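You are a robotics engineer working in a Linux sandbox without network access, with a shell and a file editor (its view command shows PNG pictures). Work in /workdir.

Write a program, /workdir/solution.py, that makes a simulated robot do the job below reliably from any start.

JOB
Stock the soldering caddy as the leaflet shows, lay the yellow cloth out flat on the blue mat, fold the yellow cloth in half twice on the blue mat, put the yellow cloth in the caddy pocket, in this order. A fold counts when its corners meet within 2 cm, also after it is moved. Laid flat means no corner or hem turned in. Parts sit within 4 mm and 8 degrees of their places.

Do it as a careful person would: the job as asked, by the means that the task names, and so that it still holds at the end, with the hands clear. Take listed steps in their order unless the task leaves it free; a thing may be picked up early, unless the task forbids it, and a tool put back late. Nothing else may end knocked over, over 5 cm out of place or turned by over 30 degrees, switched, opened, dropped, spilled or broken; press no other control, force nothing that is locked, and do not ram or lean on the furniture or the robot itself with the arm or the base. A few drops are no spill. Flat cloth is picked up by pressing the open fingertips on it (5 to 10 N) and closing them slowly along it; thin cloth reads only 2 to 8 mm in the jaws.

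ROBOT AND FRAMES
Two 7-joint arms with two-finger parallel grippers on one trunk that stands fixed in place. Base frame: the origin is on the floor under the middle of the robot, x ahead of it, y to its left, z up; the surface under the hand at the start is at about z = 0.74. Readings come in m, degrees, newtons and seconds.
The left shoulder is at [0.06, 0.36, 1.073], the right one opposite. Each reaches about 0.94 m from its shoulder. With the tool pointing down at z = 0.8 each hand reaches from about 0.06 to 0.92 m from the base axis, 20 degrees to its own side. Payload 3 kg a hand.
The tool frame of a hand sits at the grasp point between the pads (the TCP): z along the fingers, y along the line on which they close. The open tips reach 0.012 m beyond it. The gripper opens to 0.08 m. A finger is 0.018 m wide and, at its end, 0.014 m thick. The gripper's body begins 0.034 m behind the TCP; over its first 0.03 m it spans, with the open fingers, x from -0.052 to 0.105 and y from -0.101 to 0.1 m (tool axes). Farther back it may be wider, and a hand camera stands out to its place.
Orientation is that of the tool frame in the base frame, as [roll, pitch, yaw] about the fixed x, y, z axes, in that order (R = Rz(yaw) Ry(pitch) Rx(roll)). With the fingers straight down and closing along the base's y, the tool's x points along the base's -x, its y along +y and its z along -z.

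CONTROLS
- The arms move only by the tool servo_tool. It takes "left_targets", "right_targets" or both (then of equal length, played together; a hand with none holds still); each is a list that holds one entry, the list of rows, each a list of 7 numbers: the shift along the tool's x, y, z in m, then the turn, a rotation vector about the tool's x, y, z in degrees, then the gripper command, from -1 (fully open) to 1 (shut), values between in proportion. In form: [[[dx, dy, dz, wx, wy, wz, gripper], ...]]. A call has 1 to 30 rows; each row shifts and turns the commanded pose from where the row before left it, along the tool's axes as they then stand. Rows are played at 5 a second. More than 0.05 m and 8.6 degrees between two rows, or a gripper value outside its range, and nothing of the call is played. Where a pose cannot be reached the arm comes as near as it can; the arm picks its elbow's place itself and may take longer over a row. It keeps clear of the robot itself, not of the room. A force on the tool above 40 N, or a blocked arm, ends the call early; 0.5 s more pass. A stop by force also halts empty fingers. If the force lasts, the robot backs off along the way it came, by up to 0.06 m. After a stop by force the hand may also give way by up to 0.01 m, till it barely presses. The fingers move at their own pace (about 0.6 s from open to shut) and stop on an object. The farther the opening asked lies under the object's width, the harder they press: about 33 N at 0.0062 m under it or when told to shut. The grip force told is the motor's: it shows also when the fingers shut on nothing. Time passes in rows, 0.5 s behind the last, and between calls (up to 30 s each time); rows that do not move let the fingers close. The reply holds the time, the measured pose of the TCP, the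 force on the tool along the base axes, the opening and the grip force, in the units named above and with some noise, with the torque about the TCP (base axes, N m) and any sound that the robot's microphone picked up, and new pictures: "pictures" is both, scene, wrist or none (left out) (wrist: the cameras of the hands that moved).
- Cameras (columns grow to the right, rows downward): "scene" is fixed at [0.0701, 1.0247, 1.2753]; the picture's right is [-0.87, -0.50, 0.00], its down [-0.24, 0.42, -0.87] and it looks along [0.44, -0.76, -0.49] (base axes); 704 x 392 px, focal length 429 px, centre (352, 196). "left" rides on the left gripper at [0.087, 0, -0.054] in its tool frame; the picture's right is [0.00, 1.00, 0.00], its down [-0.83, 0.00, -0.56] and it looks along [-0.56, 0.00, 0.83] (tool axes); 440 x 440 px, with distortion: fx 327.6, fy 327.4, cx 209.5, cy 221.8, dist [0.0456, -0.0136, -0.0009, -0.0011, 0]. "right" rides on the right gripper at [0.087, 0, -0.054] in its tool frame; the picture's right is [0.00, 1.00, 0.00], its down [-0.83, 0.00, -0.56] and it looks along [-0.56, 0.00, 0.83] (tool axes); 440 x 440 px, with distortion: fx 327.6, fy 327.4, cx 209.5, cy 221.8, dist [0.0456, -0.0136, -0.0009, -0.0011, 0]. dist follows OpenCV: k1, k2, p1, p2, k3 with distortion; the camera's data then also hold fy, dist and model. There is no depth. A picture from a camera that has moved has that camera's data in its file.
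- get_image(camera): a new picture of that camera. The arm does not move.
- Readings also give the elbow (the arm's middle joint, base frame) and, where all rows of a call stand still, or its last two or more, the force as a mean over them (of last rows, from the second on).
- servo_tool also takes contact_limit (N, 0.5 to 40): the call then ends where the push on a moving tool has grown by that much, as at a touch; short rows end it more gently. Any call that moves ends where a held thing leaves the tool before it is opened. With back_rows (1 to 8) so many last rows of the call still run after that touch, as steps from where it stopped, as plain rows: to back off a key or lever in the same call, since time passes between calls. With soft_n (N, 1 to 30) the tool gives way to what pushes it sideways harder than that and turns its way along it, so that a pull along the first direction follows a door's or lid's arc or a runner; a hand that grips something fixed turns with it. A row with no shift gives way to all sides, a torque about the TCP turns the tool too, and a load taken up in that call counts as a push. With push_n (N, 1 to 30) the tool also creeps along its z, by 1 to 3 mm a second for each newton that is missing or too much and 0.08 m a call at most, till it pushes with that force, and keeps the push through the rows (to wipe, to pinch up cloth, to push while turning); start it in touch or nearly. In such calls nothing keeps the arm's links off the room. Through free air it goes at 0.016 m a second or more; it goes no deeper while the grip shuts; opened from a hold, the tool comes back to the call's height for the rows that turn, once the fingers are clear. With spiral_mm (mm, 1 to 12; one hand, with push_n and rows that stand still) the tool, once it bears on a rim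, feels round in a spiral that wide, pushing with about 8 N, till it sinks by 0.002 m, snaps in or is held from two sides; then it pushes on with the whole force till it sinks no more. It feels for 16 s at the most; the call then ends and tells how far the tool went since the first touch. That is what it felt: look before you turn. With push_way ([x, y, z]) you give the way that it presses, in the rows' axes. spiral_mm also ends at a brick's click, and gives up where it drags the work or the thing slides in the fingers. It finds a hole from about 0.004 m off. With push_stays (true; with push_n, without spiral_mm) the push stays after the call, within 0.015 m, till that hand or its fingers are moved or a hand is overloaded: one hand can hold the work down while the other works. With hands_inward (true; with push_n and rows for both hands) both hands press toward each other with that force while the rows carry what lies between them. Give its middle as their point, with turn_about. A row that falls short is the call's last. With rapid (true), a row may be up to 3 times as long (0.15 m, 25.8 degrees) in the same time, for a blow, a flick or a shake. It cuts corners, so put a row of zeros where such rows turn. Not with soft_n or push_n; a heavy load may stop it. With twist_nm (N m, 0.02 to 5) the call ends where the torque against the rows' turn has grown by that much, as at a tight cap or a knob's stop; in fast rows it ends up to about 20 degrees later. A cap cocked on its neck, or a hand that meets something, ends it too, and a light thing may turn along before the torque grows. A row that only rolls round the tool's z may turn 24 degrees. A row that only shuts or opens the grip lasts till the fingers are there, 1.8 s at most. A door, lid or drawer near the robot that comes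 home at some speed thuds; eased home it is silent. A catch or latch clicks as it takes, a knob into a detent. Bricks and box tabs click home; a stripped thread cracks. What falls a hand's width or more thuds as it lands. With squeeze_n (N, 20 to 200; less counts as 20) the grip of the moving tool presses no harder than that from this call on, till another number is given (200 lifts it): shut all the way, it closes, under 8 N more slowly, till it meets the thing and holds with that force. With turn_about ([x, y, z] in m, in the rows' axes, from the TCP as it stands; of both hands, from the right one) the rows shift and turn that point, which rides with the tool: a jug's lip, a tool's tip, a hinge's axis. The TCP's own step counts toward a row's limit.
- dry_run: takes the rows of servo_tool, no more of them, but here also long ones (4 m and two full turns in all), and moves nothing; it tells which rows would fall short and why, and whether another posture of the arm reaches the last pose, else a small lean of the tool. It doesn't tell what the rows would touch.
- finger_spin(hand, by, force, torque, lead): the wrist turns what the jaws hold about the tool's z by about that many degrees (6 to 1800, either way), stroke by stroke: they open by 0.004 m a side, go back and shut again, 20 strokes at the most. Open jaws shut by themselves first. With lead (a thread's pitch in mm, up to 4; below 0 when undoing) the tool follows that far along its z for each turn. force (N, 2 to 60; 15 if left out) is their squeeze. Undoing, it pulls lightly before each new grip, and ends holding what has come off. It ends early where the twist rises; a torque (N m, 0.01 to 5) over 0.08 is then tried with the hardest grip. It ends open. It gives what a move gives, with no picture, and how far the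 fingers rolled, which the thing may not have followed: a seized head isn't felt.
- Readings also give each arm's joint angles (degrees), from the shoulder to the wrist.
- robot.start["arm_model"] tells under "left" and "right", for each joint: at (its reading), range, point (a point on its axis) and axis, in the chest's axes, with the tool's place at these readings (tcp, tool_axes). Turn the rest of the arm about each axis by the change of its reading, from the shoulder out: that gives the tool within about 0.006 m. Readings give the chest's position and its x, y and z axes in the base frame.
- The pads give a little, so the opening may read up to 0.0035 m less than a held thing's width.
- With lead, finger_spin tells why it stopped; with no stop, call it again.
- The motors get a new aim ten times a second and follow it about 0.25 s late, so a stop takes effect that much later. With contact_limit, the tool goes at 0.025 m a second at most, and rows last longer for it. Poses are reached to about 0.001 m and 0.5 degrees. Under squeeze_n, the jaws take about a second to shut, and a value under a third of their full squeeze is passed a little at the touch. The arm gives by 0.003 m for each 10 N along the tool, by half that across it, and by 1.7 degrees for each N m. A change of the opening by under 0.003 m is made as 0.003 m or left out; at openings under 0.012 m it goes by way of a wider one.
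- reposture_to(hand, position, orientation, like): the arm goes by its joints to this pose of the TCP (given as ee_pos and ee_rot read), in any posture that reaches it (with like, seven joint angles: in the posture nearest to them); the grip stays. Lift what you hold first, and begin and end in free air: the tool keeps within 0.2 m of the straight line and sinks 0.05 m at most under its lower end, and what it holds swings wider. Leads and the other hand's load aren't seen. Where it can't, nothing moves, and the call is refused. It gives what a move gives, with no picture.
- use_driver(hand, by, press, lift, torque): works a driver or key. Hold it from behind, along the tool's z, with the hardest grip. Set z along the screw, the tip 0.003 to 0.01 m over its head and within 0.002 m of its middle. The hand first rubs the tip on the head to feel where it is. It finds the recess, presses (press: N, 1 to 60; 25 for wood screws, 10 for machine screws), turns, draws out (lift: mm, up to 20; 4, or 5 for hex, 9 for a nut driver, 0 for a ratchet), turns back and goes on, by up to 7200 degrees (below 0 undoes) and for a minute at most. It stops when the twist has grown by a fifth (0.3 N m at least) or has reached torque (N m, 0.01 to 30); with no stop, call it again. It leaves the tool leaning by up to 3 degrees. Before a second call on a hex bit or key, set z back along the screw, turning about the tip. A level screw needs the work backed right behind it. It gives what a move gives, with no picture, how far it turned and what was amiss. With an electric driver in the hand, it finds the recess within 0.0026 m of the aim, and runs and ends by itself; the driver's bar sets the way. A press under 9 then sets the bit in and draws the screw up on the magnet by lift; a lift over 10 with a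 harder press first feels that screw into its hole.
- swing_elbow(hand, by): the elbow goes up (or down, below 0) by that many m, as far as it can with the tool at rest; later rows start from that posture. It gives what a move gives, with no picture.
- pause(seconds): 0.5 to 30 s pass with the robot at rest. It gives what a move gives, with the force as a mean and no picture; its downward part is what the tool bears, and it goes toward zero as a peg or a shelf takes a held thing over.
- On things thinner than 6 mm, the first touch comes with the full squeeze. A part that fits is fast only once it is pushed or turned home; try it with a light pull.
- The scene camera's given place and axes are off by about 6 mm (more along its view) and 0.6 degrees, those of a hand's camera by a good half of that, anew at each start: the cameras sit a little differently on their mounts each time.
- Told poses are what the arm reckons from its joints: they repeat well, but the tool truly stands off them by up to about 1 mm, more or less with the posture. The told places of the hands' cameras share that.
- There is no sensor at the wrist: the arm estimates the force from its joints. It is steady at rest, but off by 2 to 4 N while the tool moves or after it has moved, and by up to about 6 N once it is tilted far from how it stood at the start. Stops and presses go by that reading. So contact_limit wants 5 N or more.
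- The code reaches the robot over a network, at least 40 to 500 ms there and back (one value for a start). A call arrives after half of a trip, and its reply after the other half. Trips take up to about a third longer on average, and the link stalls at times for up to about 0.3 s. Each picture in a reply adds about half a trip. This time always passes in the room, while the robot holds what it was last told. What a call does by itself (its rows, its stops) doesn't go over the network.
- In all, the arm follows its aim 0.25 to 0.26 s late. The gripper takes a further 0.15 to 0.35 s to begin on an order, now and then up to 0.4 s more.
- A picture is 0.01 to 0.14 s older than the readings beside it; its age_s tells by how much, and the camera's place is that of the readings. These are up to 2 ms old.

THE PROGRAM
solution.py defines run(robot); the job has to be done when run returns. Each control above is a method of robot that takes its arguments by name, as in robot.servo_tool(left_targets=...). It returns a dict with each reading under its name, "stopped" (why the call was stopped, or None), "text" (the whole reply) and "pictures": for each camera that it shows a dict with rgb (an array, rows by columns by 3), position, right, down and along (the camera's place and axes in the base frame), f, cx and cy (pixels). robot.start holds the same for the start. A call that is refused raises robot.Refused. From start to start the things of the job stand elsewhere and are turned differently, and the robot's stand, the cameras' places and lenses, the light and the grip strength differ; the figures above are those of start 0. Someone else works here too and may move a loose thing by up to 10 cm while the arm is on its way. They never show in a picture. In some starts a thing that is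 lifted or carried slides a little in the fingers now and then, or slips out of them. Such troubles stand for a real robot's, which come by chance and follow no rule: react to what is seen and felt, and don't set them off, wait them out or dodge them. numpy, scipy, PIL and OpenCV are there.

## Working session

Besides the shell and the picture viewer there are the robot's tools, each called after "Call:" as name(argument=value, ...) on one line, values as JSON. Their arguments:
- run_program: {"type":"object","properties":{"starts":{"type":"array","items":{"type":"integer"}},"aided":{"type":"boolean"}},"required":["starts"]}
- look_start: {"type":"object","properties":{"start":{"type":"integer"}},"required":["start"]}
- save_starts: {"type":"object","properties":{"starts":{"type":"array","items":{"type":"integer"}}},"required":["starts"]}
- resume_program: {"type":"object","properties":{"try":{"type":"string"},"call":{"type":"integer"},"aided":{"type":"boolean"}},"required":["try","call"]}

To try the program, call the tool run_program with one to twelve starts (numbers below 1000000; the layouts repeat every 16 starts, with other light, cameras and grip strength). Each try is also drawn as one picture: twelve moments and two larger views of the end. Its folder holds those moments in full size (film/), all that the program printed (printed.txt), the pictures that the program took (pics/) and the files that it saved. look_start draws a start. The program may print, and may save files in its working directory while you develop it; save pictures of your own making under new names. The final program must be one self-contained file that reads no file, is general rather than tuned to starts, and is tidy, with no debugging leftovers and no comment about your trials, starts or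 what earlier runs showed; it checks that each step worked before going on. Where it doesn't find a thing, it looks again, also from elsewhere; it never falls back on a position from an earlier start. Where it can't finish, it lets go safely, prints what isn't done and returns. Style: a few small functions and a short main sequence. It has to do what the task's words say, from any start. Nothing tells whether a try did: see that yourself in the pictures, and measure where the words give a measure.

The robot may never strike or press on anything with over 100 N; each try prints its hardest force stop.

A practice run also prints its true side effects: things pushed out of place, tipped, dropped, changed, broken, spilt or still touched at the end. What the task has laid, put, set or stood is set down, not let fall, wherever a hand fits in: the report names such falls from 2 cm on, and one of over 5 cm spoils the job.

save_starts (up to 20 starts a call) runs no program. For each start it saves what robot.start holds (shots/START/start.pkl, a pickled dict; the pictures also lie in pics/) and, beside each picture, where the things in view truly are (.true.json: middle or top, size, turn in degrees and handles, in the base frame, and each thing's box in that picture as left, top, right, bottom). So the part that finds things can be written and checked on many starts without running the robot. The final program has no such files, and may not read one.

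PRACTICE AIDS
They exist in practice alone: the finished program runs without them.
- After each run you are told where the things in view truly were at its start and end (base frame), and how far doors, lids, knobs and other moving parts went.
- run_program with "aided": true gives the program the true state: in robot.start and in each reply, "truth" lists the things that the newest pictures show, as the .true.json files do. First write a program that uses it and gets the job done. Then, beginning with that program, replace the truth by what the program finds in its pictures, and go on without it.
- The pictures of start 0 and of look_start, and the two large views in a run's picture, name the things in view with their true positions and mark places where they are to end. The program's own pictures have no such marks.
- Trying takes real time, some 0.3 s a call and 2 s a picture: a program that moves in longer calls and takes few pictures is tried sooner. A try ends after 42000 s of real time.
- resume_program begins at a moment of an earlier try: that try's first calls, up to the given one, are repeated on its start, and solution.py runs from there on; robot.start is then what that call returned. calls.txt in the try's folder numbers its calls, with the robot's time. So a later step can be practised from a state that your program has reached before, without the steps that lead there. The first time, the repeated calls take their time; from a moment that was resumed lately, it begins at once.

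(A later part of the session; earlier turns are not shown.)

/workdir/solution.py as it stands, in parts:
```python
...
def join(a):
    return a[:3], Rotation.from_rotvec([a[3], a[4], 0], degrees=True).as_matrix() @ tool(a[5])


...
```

View /workdir/v/m.png

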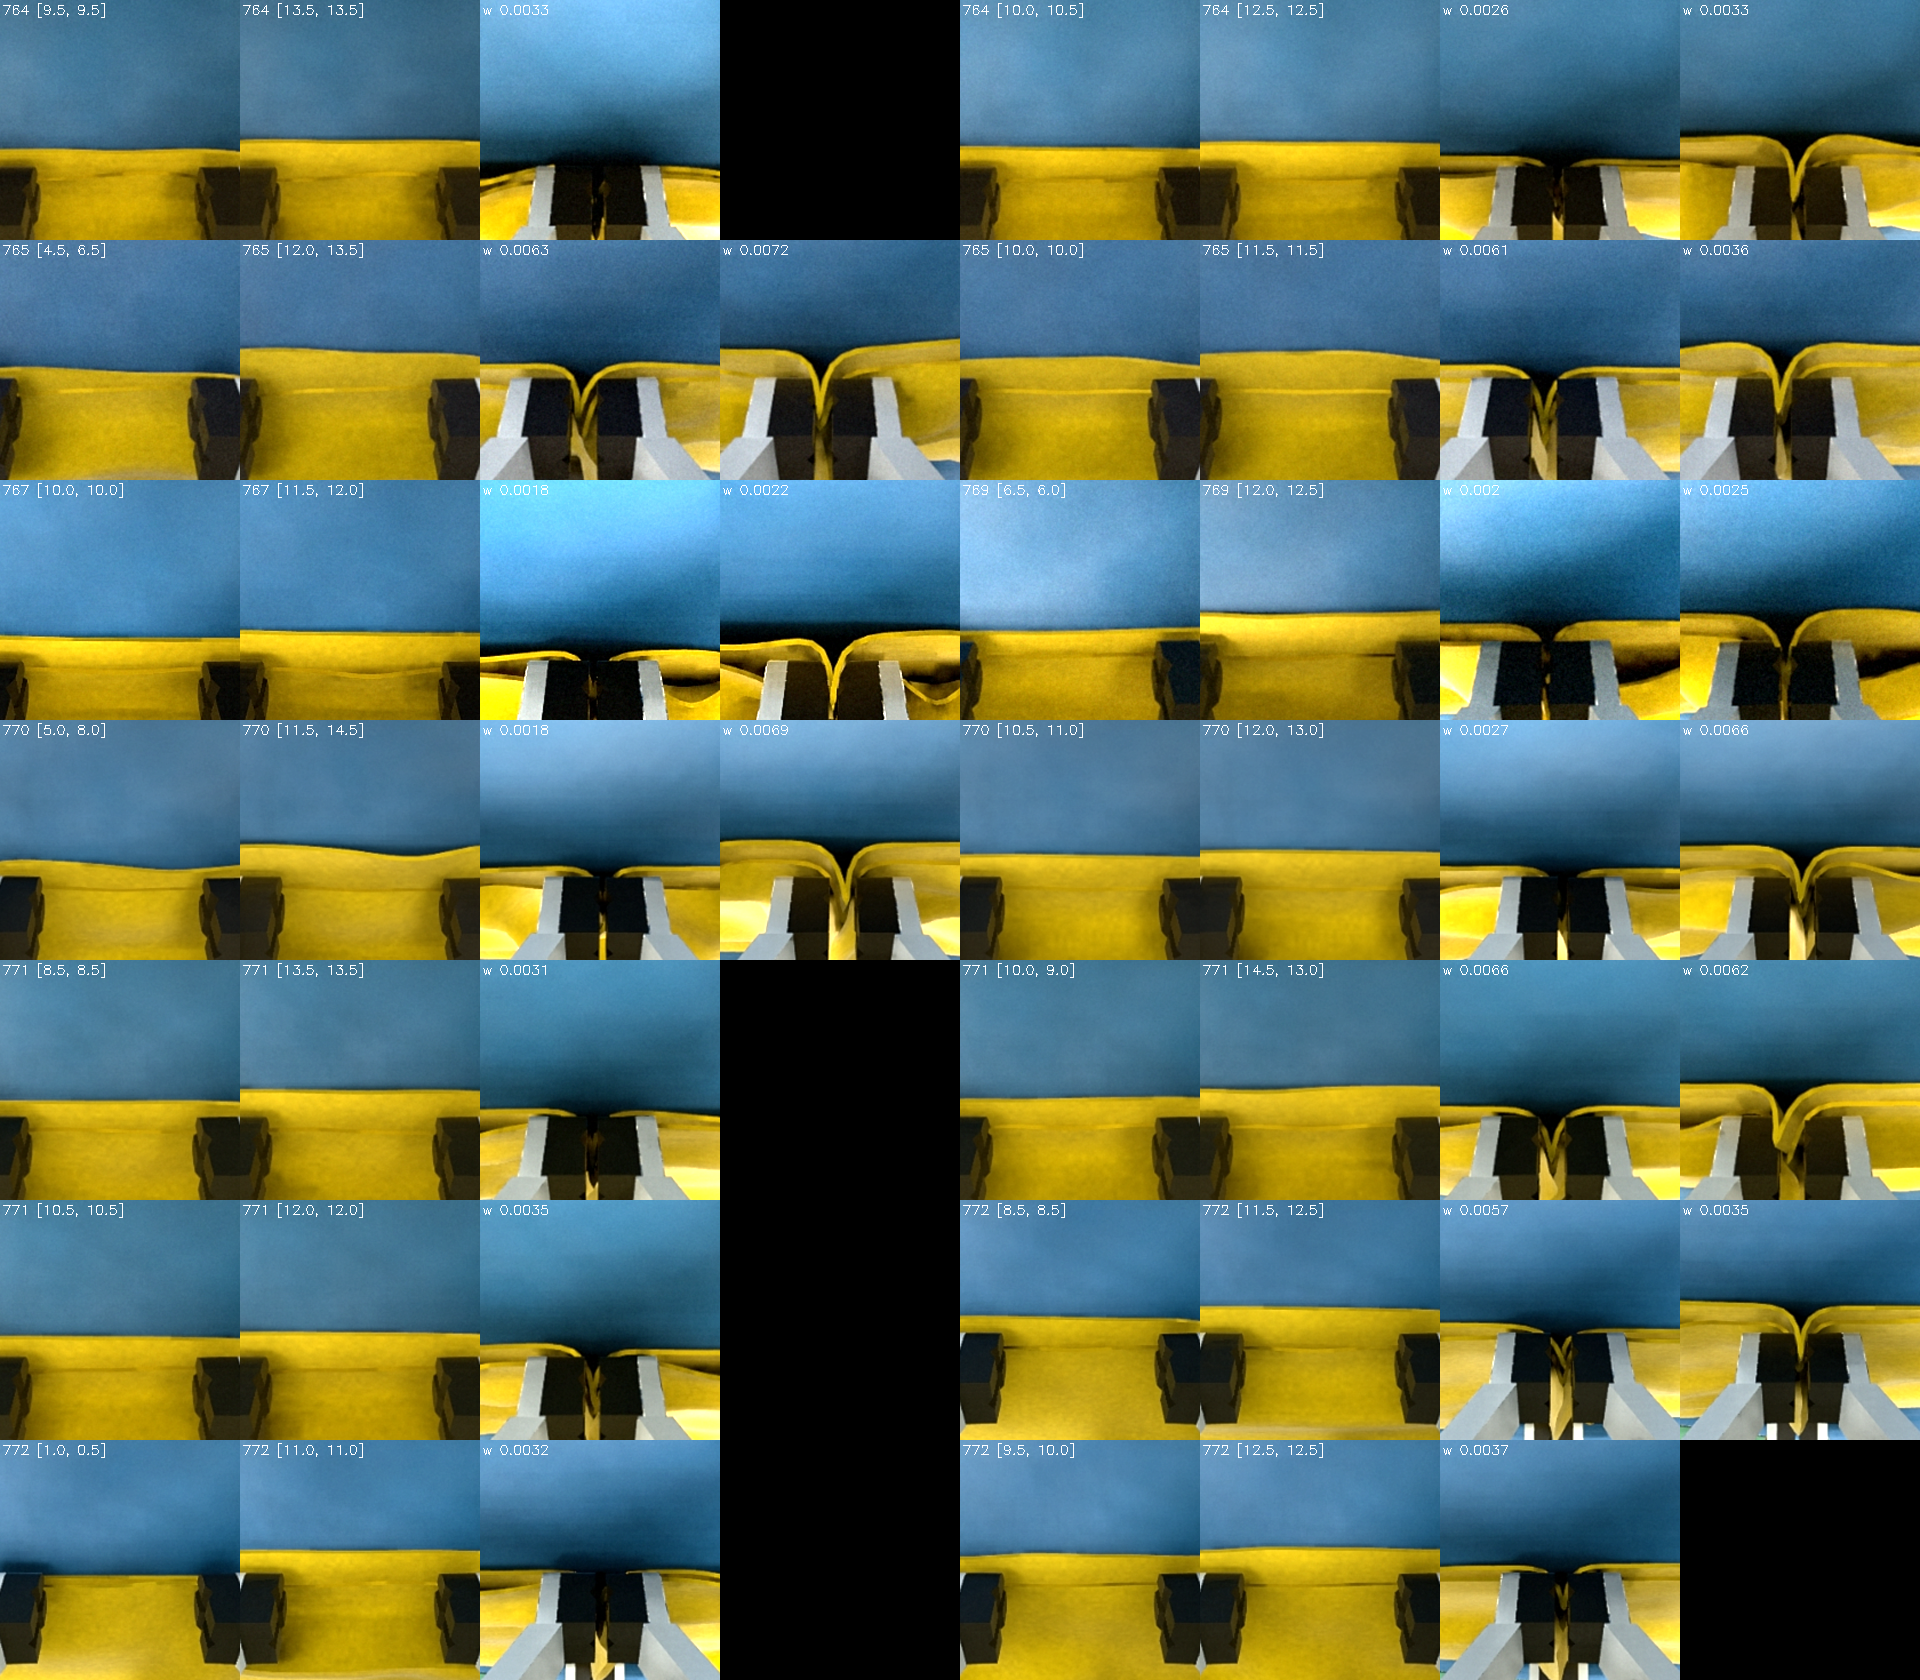

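```bash
cd /workdir; for r in 039 043 044 048 049; do echo -n "$r: "; grep -h "^pinched \(Hem\)\?Ridge 2" runs/${r}_start*/log.txt | python3 -c "
import sys,re
print(' '.join('/'.join('%.1f'%(float(x)*1000) for x in re.findall(r' w ([0-9.]+)',l)) for l in sys.stdin if l.count(' w ')==2))"; done; diff <(sed -n '/^def stroke/,/^def set_on/p' src/f_cloth_044.py) <(sed -n '/^def stroke/,/^def set_on/p' src/f_cloth.py) | head -5;  sed -n '/^def bare_lower_hem/,/^def set_on/p' runs/044_start720/solution.py; grep -n "class Ridge" -A22 runs/044_start720/solution.py | head -50; grep -n "def strip_grips" -A8 runs/044_start720/solution.py
```

```text
039: 5.8/5.0 5.3/2.3 5.9/6.5 3.1/4.1 4.5/2.2 3.0/4.6 5.0/2.3 2.9/2.3 4.3/1.9 4.8/2.4 3.6/2.1 4.3/2.2 4.4/5.2 4.8/2.6 6.4/2.2 2.2/2.6
043: 2.9/2.2 2.5/2.3 4.8/2.0 3.8/2.7 4.1/5.4 1.8/2.2 4.1/1.9 5.1/2.3 6.0/6.2 6.3/2.0 4.9/2.7
044: 3.6/2.3 5.1/2.0 5.9/2.0 1.6/2.4 2.4/2.0 4.4/2.0 4.5/2.2 4.8/5.7 2.1/3.9 6.2/2.1 4.5/2.2 4.9/2.1 4.0/2.2 5.8/2.2 3.4/2.5 5.5/2.0
048: 2.6/1.9 0.0/2.2 1.9/5.0 2.9/2.2 2.3/2.2 2.0/2.2 3.2/2.2 0.0/2.2 2.7/2.0 3.8/2.2 3.4/2.3 2.0/2.0 2.5/5.5 3.0/2.0 2.7/3.0 4.6/4.9 3.2/2.2 3.2/4.0 2.6/2.2 3.7/2.2 2.2/2.0 3.0/2.2 0.0/2.2 2.0/2.2 3.4/5.0 3.8/2.0 2.7/3.1 3.4/6.5 3.4/4.8 2.0/2.0 2.4/8.8 3.7/2.0
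049: 3.2/5.8 7.4/2.3 2.1/3.8 4.1/2.4 2.6/5.0 3.1/4.4 5.7/3.9 3.2/2.4 2.4/2.1 3.3/2.0 4.2/3.5 3.2/2.2 3.0/4.6
2c2
<     """Presses both hands down, while the left one slides inward or tips about its fingertips."""
---
>     """Presses the left hand down, while it slides inward or tips about its fingertips."""
6c6
def bare_lower_hem(rig, grip):
    """Slides the top layer back till enough of the hem below it shows, and tips the fingers onto that."""
    slid, more = 0.0, 0.01
    stroke(rig, grip, 0, 0)
    while more > 0.002 and slid < 0.024:
        stroke(rig, grip, more, 0)
        slid, more = slid + more, min(0.0125 - hem_shown(rig, grip), 0.007)
        log("  hem lacks", more)  #DEV
    stroke(rig, grip, 0, 16)


def gather(rig, grips):
    """Presses the open fingers on the cloth and shuts them slowly."""
    hands, least = [g.hand for g in grips], 0.01 + THICK * grips[-1].layers
    for attempt in range(3):
        wide = min(grips[0].wide, max(rig.width(hand) for hand in hands))
        openings = np.r_[[wide] * 6, np.arange(wide - 0.0045, least + 0.001, -0.0045), [least] * 2]
        shifts = (wide - np.r_[wide, wide, openings[:-2]]) / 2
        stop = rig.play({g.hand: [(rig.pose(g.hand)[0] + np.r_[unit(g.end - g.start), 0] * s, rig.pose(g.hand)[1], opening)
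                                  for s, opening in zip(shifts, openings)] for g in grips}, push_n=7, squeeze_n=200)
        if not stop or max(rig.width(hand) for hand in hands) < 0.02:
            break
    rig.play({hand: [(*raised(rig.pose(hand), 0.001), 0)] * 4 for hand in hands})


def pinch_up(rig, grips):
    """Takes the cloth by these grips; lets go again unless all hands hold all its layers."""
    hands = [g.hand for g in grips]
    if come_over(rig, grips):
        if isinstance(grips[0], HemRidge):
            bare_lower_hem(rig, grips[0])
        gather(rig, grips)
        for g in grips:
            if rig.width(g.hand) < min(g.least, TWOFOLD) and rig.go({g.hand: [g.pressing(up) + (g.wide,) for up in (0.012, 0.02, 0.02, 0.012, 0.008)]}):
                log("  REGRIP", g.hand)  #DEV
                gather(rig, [g])
        say(rig, "pinched %s %d stretch %s" % (type(grips[0]).__name__, grips[-1].layers, np.round([g.stretch() for g in grips], 2)), hands)  #DEV
        if all(rig.width(g.hand) > g.least for g in grips):
            return True
    log("  PINCH FAILED")  #DEV
    rig.play({hand: [(*raised(rig.pose(hand), up), 0.04) for up in (0.003, 0.004, 0.005, 0.02, 0.05)] for hand in hands})
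    return False


class Carry:
    """The hands that hold the cloth; they move as one, given by their middle and the heading along the held edge."""

    def __init__(self, rig, grips):
        self.rig, self.grips, self.hands = rig, grips, [g.hand for g in grips]
        places = [rig.pose(g.hand)[0][:2] if rig else g.end for g in grips]
        self.start, self.half = np.mean(places, 0), norm(places[0] - places[-1]) / 2
        self.line = nearest(heading(places[0] - places[-1] if self.half else across(grips[0].normal)), 80)

    def poses(self, middle, height, line):
        return [g.pose(middle + toward(line) * self.half * side, height, line - self.line) for g, side in zip(self.grips, (1, -1))]

    def move(self, stages, speed, **options):
        return self.rig.move(dict(zip(self.hands, zip(*(self.poses(*stage) for stage in stages)))), speed, **options)

    def lift(self, over, to, height, line):
        """Peels the cloth off the mat and takes it, hanging, to a place."""
        over = (self.start + over) / 2
        stages = [(self.start, 0.04, self.line), (over, height * 0.7, self.line)]
        stages += [(over + (to - over) * s, height + 0.02, self.line + (line - self.line) * s) for s in (0.2, 0.4, 0.6, 0.8, 1)]
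        self.move(stages + [(to, height, line)] * 3, 0.18, pictures=PICS)

    def tighten(self, middle, height, line, most):
        """Parts the hands, each by so much at the most, till the cloth between them is taut."""
        track, before = [], self.half
        for self.half in np.arange(before, np.clip(0.139, before, before + most) + 0.003, 0.0025):
            track.append([pose + (self.rig.opening[hand],) for hand, pose in zip(HANDS, self.poses(middle, height, line))])
        stop = self.rig.play(dict(zip(HANDS, zip(*track))), contact_limit=6)
        self.half = norm(self.rig.pose("left")[0] - self.rig.pose("right")[0]) / 2 - 0.003 * bool(stop)
        say(self.rig, "tightened %.3f to %.3f" % (2 * before, 2 * self.half))  #DEV

    def lay(self, hem, way, length, laid, line, floor=0.0, drag=0.05):
        """Lays so much of the hanging length along a way, the trailing hem ending at a place."""
        top = floor + length
        stages = [(hem - way * drag, top + 0.012), (hem - way * (drag - 0.04), top - 0.008), (hem + way * (laid + 0.025), top - laid - 0.01)]
        self.move([stage + (line,) for stage in stages], 0.12)

    def is_flipped(self, way, line):
        """Whether cloth that is laid along a way comes to lie the other side up."""
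        return toward(heading(self.grips[0].normal) + line - self.line) @ way < 0

    def let_go(self, way, flipped, wide=BITE + GAP):
        """Opens the fingers so that the cloth between them unrolls along the way; a hem that is turned over is wiped open."""
        if flipped:
            steps = [(0, 0, 0.03), (0, 0, 0.03)] + [(s, 0, 0.03) for s in np.arange(0.014, wide + 0.022, 0.012)]
        else:
            opening = np.linspace(0.02, wide, 5)
            steps = [(s / 2, 0, w) for s, w in zip(np.r_[0, 0, opening], np.r_[opening, wide, wide])]
        steps += [(steps[-1][0], up, steps[-1][2]) for up in (0.02, 0.05)]
        tracks = {hand: [] for hand in self.hands}
        for hand, (s, up, opening) in itertools.product(self.hands, steps):
            p, R = self.rig.pose(hand)
            q, S = in_reach(hand, p + np.r_[way * s, up], R)
            tracks[hand].append((q + UP * (tip_depth(S, opening) - tip_depth(R, 0.002)), S, opening))
        self.rig.play(tracks, pictures=PICS)


# ---------------------------------------------------------------- the cloth: where to lay it

def room_on_mat(terrain, corners):
    x, y = (corners - terrain.bench.corner).T
    hems = np.linspace(corners, np.roll(corners, 1, 0), 12).reshape(-1, 2)
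    room = terrain.room(np.c_[hems, [MAT + 0.003] * len(hems)])
    return min(x.min() - 0.005, y.min() + 0.405, room.min() - 0.012 - np.mean(room < 0))


def carry_margins(terrain, grips, line, stages):
    """The room for both hands at these stages (middle, height, how far they may lean to reach) of laying the cloth."""
    carry = Carry(None, grips)
    for middle, height, lean in stages:
        for g, side in zip(grips, (1, -1)):
            yield lean + reach_left(g.hand, above(middle + toward(line) * carry.half * side, height), turn(UP, line - carry.line) @ g.upright)
        poses = carry.poses(middle, height, line)
        yield 2 * (arms_apart(*poses) - 0.04)
        yield from (2 * terrain.room_for_hand(pose, 0.03) for pose in poses)


def grip_margins(terrain, grips):
    yield from (g.stretch() - g.calm for g in grips)
    yield 2 * (elbow_room(grips) - 0.04)
    yield from (g.margin(terrain) for g in grips)


def flat_margins(terrain, middle, u):
    """The room for laying the open cloth, for taking its far edge and for taking its middle line."""
    corners = corners_of(middle, u, SIDE, SIDE)
    yield room_on_mat(terrain, corners)
    yield from grip_margins(terrain, sheet_grips(corners))
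    grips = edge_grips(*corners[1:3], u)
    yield from grip_margins(terrain, grips)
    yield from carry_margins(terrain, grips, heading(u) + 90, [(middle - u * 0.11, 0.01, 0.06), (middle + u * 0.17, 0.27, 0.12)])


def strip_margins(terrain, middle, u):
    """The room for laying the cloth as a strip along u with its spine on the right, and for taking that up."""
    hem, spine = (middle + across(u) * side * SIDE / 4 for side in (1, -1))
    yield room_on_mat(terrain, corners_of(middle, u, SIDE, SIDE / 2))
    yield from grip_margins(terrain, strip_grips(hem, spine))
    grips = sheet_grips(corners_of(middle, u, SIDE, SIDE))
    yield from carry_margins(terrain, grips, heading(u), [(hem, 0.13, 0.05), (spine, 0.01, 0.04)])


def stack_margins(terrain, middle, u):
    """The room for laying the cloth folded twice, from far to near, and for taking it up again."""
    corners = corners_of(middle, u, SIDE / 2, SIDE / 2)
    yield room_on_mat(terrain, corners)
    yield from grip_margins(terrain, stack_grips(corners))
    grips = strip_grips(corners[:2].mean(0) - across(u) * 0.013, corners[2:].mean(0))
    yield from carry_margins(terrain, grips, heading(u) + 90, [(middle + u * 0.16, 0.14, 0.08), (middle - u * 0.06, 0.012, 0.03)])


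def best_place(terrain, headings, margins, ahead=0.21):
    """The middle and the direction that leave the most room."""
    best, most = None, -1.0
    for step in (0.02, 0.005):
        centre, angles = (best[0], heading(best[1]) + np.array([-3, 0, 3])) if best else (terrain.bench.corner + [ahead, -0.18], headings)
        for x, y, angle in itertools.product(*[range(-2, 3) if best else sorted(range(-4, 5), key=abs)] * 2, angles):
            place, least = (centre + step * np.array([x, y]), toward(angle)), 1.0
            for margin in margins(terrain, *place):
                least = min(least, margin)
                if least <= most:
                    break
            else:
                best, most = place, least
    log("  place", best[0] - terrain.bench.corner, heading(best[1]), np.round(list(margins(terrain, *best)), 3))  #DEV
    return best


# ---------------------------------------------------------------- the cloth: laying it flat

def tip_grips(shape, top_only):
    """One-hand grips at the outline's tips, by the edge or on the top layer, each with its tip."""
    for i, hand, side in itertools.product(shape.tips or [0], HANDS, (1, -1)):
        out = shape.line(i - 15, i + 15)[1]
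        if top_only:
            yield i, Ridge(hand, shape[i] - out * 0.045, out * side, 2, [0])
        else:
            yield i, Pinch(hand, shape[i] - out * 0.004, out, across(out) * side)


def draw_out(rig, bench, shape, grip):
    """Lifts the cloth with one hand and draws it out on the mat, so that a corner of it trails; tells where the hand was."""
    hand, row = grip.hand, min(0.29, 0.58 - bench.corner[0])
    end, way = (bench.corner + [row, -0.37], toward(-87)) if hand == "right" else (bench.corner + [row - 0.14, -0.07], toward(125))
    if not pinch_up(rig, [grip]):
        return grip.point
    R = tool(nearest(grip.yaw + heading(way) - heading(grip.normal), easy_yaw(hand, above(end, 0)), 180))
    back = max(s for s in np.arange(0.1, 0.34, 0.02) if s < 0.11 or reach_left(hand, above(end - way * s, 0.36)) > -0.1)
    rig.go({hand: [(above(grip.end, 0.08), None), in_reach(hand, above(shape.middle, 0.3), grip.R), in_reach(hand, above(end - way * back, 0.38), R)]})
    rig.move({hand: [in_reach(hand, above(end - way * back * s, z), R) for s, z in ((0.85, 0.31), (0.55, 0.19), (0.1, 0.045), (0, 0.03))]})
    Carry(rig, [grip]).let_go(way, R[:2, 1] @ way * (grip.upright[:2, 1] @ grip.normal) < 0, 0.03)
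    return end + way * BITE / 2


def sweep(rig, terrain, shape, tried):
    """Draws the cloth out by its best tip."""
    grips = []
    for i, grip in tip_grips(shape, shape.is_folded()):
        worth = shape.corner(i)[1] + 8 * norm(shape[i] - shape.middle) - sum(norm(shape[i] - p) < 0.06 for p in tried)
        worth += 0.2 * (grip.hand == "right") - abs(nearest(grip.yaw - easy_yaw(grip.hand, above(shape[i], 0)), 0)) / 1000
        grips.append((worth + 30 * min(grip.margin(terrain), 0) - 2 * (grip.margin(terrain) < 0) + 6 * min(grip.stretch(), 0), grip))
    grip = max(grips, key=lambda pair: pair[0])[1]
    log("  sweep", grip.hand, grip.point, shape.is_folded())  #DEV
    return tried[-2:] + [draw_out(rig, terrain.bench, shape, grip)]


def fetch_back(rig, terrain, shape):
    """Draws cloth that lies on the caddy or its board back onto the mat."""
    spots = [shape.middle + (point - shape.middle) * s for point in shape.ring[::20] for s in (0.2, 0.5, 0.7)]
    grips = [Ridge("right", spot, toward(yaw), 4, [0]) for spot in spots for yaw in (0, 45, 90)]
    for grip in grips:
        grip.floor = terrain.heights[terrain.cell(grip.point)] - MAT
    log("  fetch back")  #DEV
    return [draw_out(rig, terrain.bench, shape, max(grips, key=lambda grip: grip.margin(terrain)))]


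def beside(shape, tip, side):
    """The place on the outline next to a tip at which to grip it, and the outward normal there."""
    point, normal = shape.line(tip + 2 * side, tip + 14 * side)
    return point + across(normal) * side * (INSET - 0.016), normal


def spread_choices(shape):
    """Pairs of places on the outline to lift the cloth by, each with its worth; the first is at a corner."""
    looks = {i: shape.corner(i)[1] for i in shape.tips}
    for i, s, k in itertools.product(shape.tips, (-1, 1), range(60, 200)):
        j = i + k * s
        length, other = norm(shape[j] - shape[i]), looks.get(j % len(shape.ring))
        if other is not None and -0.06 < length - SIDE < 0.02:
            worth = looks[i] + other + (0.2 + looks[i] * other) * np.exp(-((length - SIDE + 0.005) / 0.02) ** 2)
            yield worth - 8 * shape.waviness(i, j), beside(shape, i, s), beside(shape, j, -s)
        elif k % 4 == 0 and 0.14 < length < 0.28 and shape.waviness(j - 14, j + 14) < 0.008:
            worth = 1.5 * looks[i] - 2 * abs(length - 0.22) - 10 * shape.waviness(j - 14, j + 14)
            yield worth - 5 * shape.waviness(i, j), beside(shape, i, s), shape.line(j - 9, j + 9)


def plan_spread(terrain, shape, tried):
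    """The best two grips that the hands can take, and the hand that has the corner; far edges come to lie flatter."""
    plans = []
    for (worth, *places), hands in itertools.product(spread_choices(shape), (HANDS, HANDS[::-1])):
        apart = places[0][0] - places[1][0]
        grips = sorted((Pinch(h, *place, apart * s) for h, place, s in zip(hands, places, (-1, 1))), key=lambda g: g.hand)
        line = nearest(heading(grips[0].end - grips[1].end), 80)
        if -5 < line < 182:
            worth -= abs(line - 90) / 400 + sum(0.25 * (norm(g.point - p) < 0.05) for g in grips for p in tried)
            worth += 0.15 * (hands[0] == "left") + 2 * shape.area / SIDE ** 2 * all(g.normal @ toward(line - 90) > 0 for g in grips)
            plans.append((worth + 4 * sum(min(g.stretch(), 0) for g in grips), grips, hands[0]))
    for worth, grips, lead in sorted(plans, key=lambda plan: -plan[0]):
        if worth > -0.3 and min(g.margin(terrain) for g in grips) > 0 and elbow_room(grips) > 0.055:
            log("  plan", worth, lead, np.array([g.point for g in grips]), elbow_room(grips))  #DEV
            return grips, lead


def spread(rig, shape, place, tried, grips, lead):
    """Lifts the cloth with both hands till it hangs free, and lays it down from far to near."""
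    if not pinch_up(rig, grips):
        return tried + [g.point for g in grips] * 2
    carry, (middle, u) = Carry(rig, grips), place
    line, length = heading(u) + 90, SIDE - BITE
    carry.lift(shape.middle, middle + u * 0.1, length + 0.04, line)
    carry.tighten(middle + u * 0.1, length + 0.04, line, 0.07)
    rest = max(SIDE / 2 - INSET - carry.half - 0.015, 0)
    end = middle - u * (length - SIDE / 2) + toward(line) * (rest if lead == "left" else -rest)
    length += min(rest, 0.025)
    carry.move([(end + u * (length - 0.03), length + 0.035, line)] * 3, 0.18)
    carry.lay(end + u * length, -u, length, length - 0.045, line)
    carry.move([(end, 0.005, line)], 0.1)
    log("  laid flipped", carry.is_flipped(-u, line))  #DEV
    carry.let_go(-u, carry.is_flipped(-u, line))
    return [rig.pose(hand)[0][:2] for hand in HANDS]


def wipe(rig, terrain, hand, corner, out, length):
    """Strokes a corner outward with shut fingertips, just clear of the mat."""
    stages = [(length, 0.13), (length, 0.03), (length, 0.012), (length, 0.0035), (0.012, 0.0035), (0.007, 0.0035), (0.007, 0.012)]
    strokes = []
    for yaw in heading(out) + np.arange(0, 360, 45):
        axes = [in_reach(hand, above(corner - out * back, 0.014), tool(yaw))[1] for back, _ in stages]
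        poses = [(above(corner - out * back, height + tip_depth(R, 0)), R, 0) for (back, height), R in zip(stages, axes)]
        room = min(min(terrain.room_for_hand(pose[:2], 0), reach_left(hand, *pose[:2]) + 0.01, 0.015) for pose in poses[3:6])
        strokes.append((room - abs(nearest(yaw - easy_yaw(hand, poses[0][0]), 0)) / 20000, poses))
    room, poses = max(strokes, key=lambda stroke: stroke[0])
    log("  wipe", hand, corner, length, room)  #DEV
    if room > 0 and rig.go({hand: poses[:2]}):
        rig.move({hand: poses[2:]}, 0.06)
    rig.lift([hand], 0.14)


def smooth(rig, terrain, shape, u):
    """Wipes out the corners that are turned in; gives the shape as seen from right above it then."""
    for look in range(3):
        shape = look_at_cloth(rig, terrain.bench, shape.middle)
        middle, u, size = shape.frame(u)
        corners = corners_of(middle, u, *size)
        missing = shape.missing(corners)
        shape.flaw()  #DEV
        if look == 2 or not 0.008 + 0.002 * look < missing.max() < 0.04:
            return shape
        for i in (i for i in (2, 3, 0, 1) if missing[i] > 0.008):
            park(rig, terrain.bench, HANDS[i < 2])
            wipe(rig, terrain, HANDS[i >= 2], corners[i], unit(corners[i] - middle), 2 * missing[i] + 0.04)


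def uncurl(rig, corners):
    """Takes the near hem by its faces where a pinch has left it standing up; bends it the other way and lays it back."""
    u = -across(unit(corners[0] - corners[3]))
    grips = [Lip(g) for g in edge_grips(corners[0], corners[3], -u)]
    if not come_over(rig, grips):
        return
    rig.play({g.hand: [g.pressing(0.004, w) + (w,) for w in np.r_[g.wide, np.linspace(g.wide, 0, 8), 0, 0]] for g in grips})
    say(rig, "lip grip")  #DEV
    held = [g for g in grips if rig.width(g.hand) > EMPTY]
    for g in set(grips) - set(held):
        rig.lift([g.hand], 0.1)
    if held:
        carry, way = Carry(rig, held), u if len(held) > 1 else 0.7 * u + 0.4 * held[0].inward
        arc = [(carry.start + way * s, height, carry.line) for s, height in ((0.005, 0.025), (0.05, 0.055), (0.11, 0.06), (0.17, 0.022))]
        carry.move(arc + [(carry.start + way * 0.18, 0.01, carry.line)] * 3 + arc[::-1] + [(carry.start - u * 0.004, back(), carry.line)], 0.12)
        carry.let_go(np.zeros(2), False, 0.04)


def lay_flat(rig, terrain, place):
    """Works the cloth open step by step; gives its corners once it lies flat where it can be folded."""
    tried, areas, allowed = [], [], 0.009
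    for attempt in range(30):
        shape = look_at_cloth(rig, terrain.bench)
        if shape.flaw() < 0.032:
            shape = smooth(rig, terrain, shape, place[1])
        if shape.flaw() < 0.015:
            uncurl(rig, shape.corners(place[1]))
            shape = look_at_cloth(rig, terrain.bench, shape.middle)
            corners = shape.corners(place[1])
            log("  ridge margins", np.round(list(grip_margins(terrain, sheet_grips(corners))), 3))  #DEV
            if shape.flaw() < allowed and min(grip_margins(terrain, sheet_grips(corners))) > -0.005:
                return corners
            allowed = min(allowed + 0.001, 0.013)
        areas.append(shape.area / SIDE ** 2)
        stuck = len(areas) > 9 or len(areas) > 2 and max(areas[-2:]) < min(areas[-3] + 0.03, 0.8)
        plan = areas[-1] > 0.3 and not stuck and not shape.is_folded() and plan_spread(terrain, shape, tried)
        if plan:
            tried = spread(rig, shape, place, tried, *plan)
        elif shape.middle[1] > terrain.bench.corner[1] + 0.02:
            tried, areas = fetch_back(rig, terrain, look_at_cloth(rig, terrain.bench, terrain.bench.pocket, 0.02)), []
        else:
            tried, areas = sweep(rig, terrain, shape, tried), []
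    raise Unfinished("the cloth could not be laid flat")


# ---------------------------------------------------------------- the cloth: folding it

def drape(rig, grips, hem, way, drag):
    """Lifts the cloth by a ridge till its halves hang together, and drags them along a way as it lays them down."""
    carry, length, line = Carry(rig, grips), (SIDE - grips[0].wide) / 2, nearest(heading(way) + 90, 80, 180)
    start = hem - way * (drag + 0.02)
    carry.lift(carry.start, start, length + 0.02, line)
    carry.tighten(start, length + 0.02, line, 0.06 * carry.half)
    gaps("hanging")  #DEV
    carry.lay(hem - way * drag / 4, way, length, length - 0.04, line, 0, drag)
    carry.move([(hem + way * (length + 0.002), 0.004 * grips[-1].layers + 0.004, line)], 0.08, pictures=PICS)
    gaps("draped")  #DEV
    carry.let_go(way, False, 0.045)


def fold_once(rig, terrain, corners, place):
    """Folds the flat cloth into a strip; gives the strip's shape if the layers match."""
    grips, (middle, u) = sheet_grips(corners), place
    aimed(grips)  #DEV
    if pinch_up(rig, grips):
        drape(rig, grips, middle + across(u) * SIDE / 4, -across(u), 0.04)
        shape = look_at_cloth(rig, terrain.bench, middle, 0.003)
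        gaps("ONCE")  #DEV
        if shape.mismatch(u, SIDE, SIDE / 2) < ONCE_OFF:
            return shape


def fold_again(rig, terrain, strip, along, place):
    """Folds the strip into a square; tells whether the hands got hold of both layers."""
    corners, (middle, u) = strip.corners(along), place
    way = -across(unit(corners[1] - corners[0]))
    inside = corners[:2].mean(0) + way * SIDE / 4
    grips = strip_grips(strip.edge(inside, -way), strip.edge(inside, way))
    log("  strip margins", np.round(list(grip_margins(terrain, grips)), 3))  #DEV
    if not pinch_up(rig, grips):
        return False
    drape(rig, grips, middle + u * SIDE / 4, -u, 0.068)
    return True


def lay_in_pocket(rig, terrain, grips, corners):
    """Lifts the folded cloth by its spine and draws it into the pocket over the far rim, which combs its layers back."""
    carry, line = Carry(rig, grips), terrain.bench.pocket - [0, 0.01]
    carry.lift(corners.mean(0), line + [0.138, 0], 0.19, 90)
    gaps("carried")  #DEV
    stages = (0.138, 0.157), (0.09, 0.145), (0.03, 0.1), (-0.02, 0.06), (-0.054, HOLE_FLOOR - MAT + 0.012)
    carry.move([(line + [x, 0], height, 90) for x, height in stages], 0.1, pictures=PICS)
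    log("  pocket room", np.array([terrain.room_for_hand(rig.pose(g.hand), 0.03) for g in grips]))  #DEV
    gaps("down")  #DEV
    carry.let_go(toward(180), False, 0.028)


def into_pocket(rig, terrain, place):
    """Puts the cloth into the pocket if it is folded neatly; tells whether it lies there as neatly."""
    for attempt in range(3):
        shape = look_at_cloth(rig, terrain.bench, place[0], 0.005)
        gaps("TWICE")  #DEV
        if shape.mismatch(place[1], SIDE / 2, SIDE / 2) > TWICE_OFF:
            return False
        corners = shape.corners(place[1])
        log("  stack margins", np.round(list(grip_margins(terrain, stack_grips(corners))), 3))  #DEV
        if pinch_up(rig, stack_grips(corners)):
            gaps("stack")  #DEV
            lay_in_pocket(rig, terrain, stack_grips(corners), corners)
            shape = look_at_cloth(rig, terrain.bench, terrain.bench.pocket, HOLE_FLOOR - MAT + 0.005)
            gaps("POCKET")  #DEV
            log("  inside", abs(shape.ring - terrain.bench.pocket).max())  #DEV
            return shape.mismatch(toward(0), SIDE / 2, SIDE / 2) < STOWED_OFF and abs(shape.ring - terrain.bench.pocket).max() < 0.103
    return False


def stow_cloth(rig, bench):
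    """Lays the cloth flat, folds it twice and puts it into the pocket; begins anew where the layers don't match."""
    look_at_cloth(rig, bench)
    terrain = Terrain(bench, bench.solids())
    rig.keep_off = terrain.keep_off
    flat = best_place(terrain, range(0, 31, 5), flat_margins)
    strip = best_place(terrain, range(30, 61, 5), strip_margins)
    stack = best_place(terrain, range(0, 41, 10), stack_margins, 0.27)
    for attempt in range(8):
        shape = fold_once(rig, terrain, lay_flat(rig, terrain, flat), strip)
        if shape and fold_again(rig, terrain, shape, strip[1], stack) and into_pocket(rig, terrain, stack):
            return
    raise Unfinished("the cloth could not be folded neatly")


# ---------------------------------------------------------------- the job

def clear_hands(rig):
    """Sets down whatever a hand still holds, and takes both hands up."""
    for hand in HANDS:
        if rig.opening[hand] < 0.015 and rig.width(hand) > EMPTY:
            rig.move({hand: [(above(rig.pose(hand)[0], 0.02), None)]}, 0.05, contact_limit=7)
            rig.play({hand: [(*rig.pose(hand), rig.width(hand) + 0.02)] * 3})
    rig.lift(HANDS, CRUISE)


def run(robot):
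    rig, undone = Rig(robot), ["stocking the caddy", "laying out, folding and stowing the cloth"]
    try:
        bench = meet_bench(rig)
        stock(rig, bench)
        undone.pop(0)
        stow_cloth(rig, bench)
    except (Unfinished, robot.Refused) as why:
        print("Not done: %s (%s)." % ("; ".join(undone), why))
        clear_hands(rig)


PICS='none'; T_STOCK=1050; T_CLOTH=1150; LIMIT=[1e9]; BACKS=[VAR+START]
_look,_advance,_flat=look_at_cloth,advance,lay_flat
def back():
    BACKS[0]+=1; b=(.012,.022)[BACKS[0]%2]; log('  BACK',b); return b
def look_at_cloth(rig,bench,middle=None,height=.002):
    if middle is None and rig.now['t']>LIMIT[0]: raise Unfinished('time')
    return _look(rig,bench,middle,height)
def advance(rig,bench,aside):
    if rig.now['t']>T_STOCK: raise Unfinished('stock time')
    return _advance(rig,bench,aside)
def lay_flat(*a):
    global PICS
    PICS='none'; r=_flat(*a); PICS='wrist'; return r
def run(robot):
    import traceback
    rig=Rig(robot); note_truth(robot.start); bench=meet_bench(rig)
    log('SETUP',START,(bench.caddy[0].round(4).tolist(),rig.mount['left'].round(4).tolist(),rig.mount['right'].round(4).tolist()))
    for step in (stock,stow_cloth):
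        try: step(rig,bench); print(step.__name__,'done',rig.now['t'])
        except Unfinished as why: print('UNFINISHED',why); clear_hands(rig)
        except Exception: log(traceback.format_exc()); print('CRASH',step.__name__); clear_hands(rig)
        say(rig,'END '+step.__name__); LIMIT[0]=rig.now['t']+T_CLOTH


1344:class Ridge(Pinch):
1345-    """A grip with both fingers on the cloth, which rises between them along the line to the other hand."""
1346-
1347-    def __init__(self, hand, point, to_partner, layers, leans):
1348-        super().__init__(hand, point, across(unit(to_partner)), to_partner, layers)
1349-        self.start = self.end = point
1350-        self.wide, self.calm, self.least = RIDGE, 0.02, TWOFOLD
1351-        for lean in leans:
1352-            self.R = self.upright = leaned(tool(self.yaw), to_partner, lean)
1353-            if self.stretch() > 0.06:
1354-                break
1355-
1356-
1357-class HemRidge(Ridge):
1358-    """The left hand's ridge at the hems of two layers: it lands nearly upright, and then tips onto the lower one."""
1359-
1360-    def __init__(self, hem, to_partner):
1361-        super().__init__("left", hem + to_partner * 0.002, to_partner, 2, [6])
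1362-        self.upright, self.least = leaned(self.R, to_partner, 16), FOURFOLD
1363-
1364-
1365-class Lip(Pinch):
1366-    """A grip on both faces of a hem that stands up; the fingers pass over one that lies flat."""
1389:def strip_grips(hem, spine):
1390-    """Both ends of the strip's middle line."""
1391-    way = unit(spine - hem)
1392-    return [HemRidge(hem, way), Ridge("right", spine - way * 0.012, -way, 2, [24])]
1393-
1394-
1395-def stack_grips(corners):
1396-    """Both ends of the folded cloth's near edge."""
1397-    return edge_grips(corners[0], corners[3], across(unit(corners[0] - corners[3])), (5, 24), layers=4, bite=0.037)
```

```bash
cd /workdir && ls && wc -l src/*.py && cat b.sh && cat exp/e30.py
```

```text
__pycache__
b.sh
build.sh
ds.pkl
ed.py
exp
fake.py
flat.pkl
keep001.pkl
keep002.pkl
keep003.pkl
keep004.pkl
keep005.pkl
keep006.pkl
keep007.pkl
keep008.pkl
keep009.pkl
keep010.pkl
keep011.pkl
keep012.pkl
keep013.pkl
keep014.pkl
keep015.pkl
keep016.pkl
keep017.pkl
keep018.pkl
keep019.pkl
keep020.pkl
keep021.pkl
keep022.pkl
keep023.pkl
keep024.pkl
keep025.pkl
keep026.pkl
keep027.pkl
keep028.pkl
keep029.pkl
keep030.pkl
keep031.pkl
keep032.pkl
keep033.pkl
keep034.pkl
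keep035.pkl
keep036.pkl
lc.sh
ld.py
lg.sh
log.txt
lr.sh
m.py
mp.py
off.py
pics
pk.py
runs
seq.py
shots
solution.py
src
start0
t_asl.py
t_at.py
t_box.py
t_caddy0.py
t_cal.py
t_cl.py
t_cls.py
t_cnt.py
t_col.py
t_conv.py
t_corner.py
t_dbg.py
t_dry.py
t_dry2.py
t_ds.py
t_dsf.py
t_dsv.py
t_ear.py
t_far.py
t_find.py
t_flat.py
t_flat2.py
t_flat3.py
t_flaw.py
t_fold.py
t_force.py
t_gap.py
t_gate.py
t_gt.py
t_hem.py
t_hov.py
t_hs.py
t_hs2.py
t_lip.py
t_loop.py
t_low.py
t_once.py
t_once2.py
t_ops.py
t_pairs.py
t_peek.py
t_pic.py
t_pin.py
t_pl4.py
t_pl5.py
t_place.py
t_plan.py
t_plan2.py
t_plan3.py
t_pocket.py
t_pocket2.py
t_prof.py
t_rel.py
t_res.py
t_res2.py
t_seq.py
t_shear.py
t_shear2.py
t_side.py
t_sl.py
t_smoke.py
t_smoke2.py
t_smoke3.py
t_sp.py
t_states.py
t_ter.py
t_top.py
t_track.py
t_track2.py
t_trail.py
t_train.py
t_train2.py
t_unc.py
t_why.py
t_wipe.py
t_x.py
t_zoom.py
top.py
tp.py
v
   309 src/a_core.py
   309 src/a_core_048.py
   116 src/b_view.py
    52 src/b_view_old.py
    31 src/c_bench.py
    31 src/c_bench_old.py
   100 src/c_parts.py
    96 src/core0.py
    94 src/d_bench.py
   148 src/d_find.py
   148 src/d_find_047.py
   378 src/d_stock.py
   358 src/d_stock_047.py
   365 src/d_stock_048.py
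   285 src/e_cloth.py
   152 src/e_shape.py
    77 src/e_shape_028.py
    93 src/e_shape_033.py
   120 src/e_shape_038.py
   127 src/e_shape_047.py
   152 src/e_shape_049.py
   696 src/f_cloth.py
   256 src/f_cloth_021.py
   317 src/f_cloth_024.py
   356 src/f_cloth_028.py
   368 src/f_cloth_033.py
   474 src/f_cloth_038.py
   528 src/f_cloth_039.py
   560 src/f_cloth_040.py
   592 src/f_cloth_043.py
   571 src/f_cloth_044.py
   588 src/f_cloth_047.py
   629 src/f_cloth_048.py
   661 src/f_cloth_049.py
    21 src/g_main.py
    34 src/view0.py
 10192 total
#!/bin/bash
./build.sh src/a_core.py src/b_view.py exp/dbg.py src/c_parts.py src/d_find.py src/d_bench.py src/d_stock.py src/e_shape.py src/f_cloth.py src/g_main.py "$@"
PICS='none'; T_END=2000; WALL=3400; STOCK=0; ROUNDS=1; SLACK=.007; ONCE_OFF=.010; TWICE_OFF=.016
_say,_pocket=say,into_pocket
def say(rig,tag,hands=HANDS):
    _say(rig,tag,hands)
    if tag.startswith('slid back'): keep('slid',rig.view('left'),LAST[0],None,None); log('SLID',len(KEPT)); gaps('slid')
LAST=[0]; _look2=look_at_cloth
def look_at_cloth(*a):
    LAST[0]=_look2(*a); return LAST[0]
def into_pocket(rig,bench,place):
    ok=_pocket(rig,bench,place); log('RESULT',ok,rig.now['t'])
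    if rig.now['t']>T_END-400 or _time.time()-_T0>WALL-700: raise Unfinished('enough')
    return False
```

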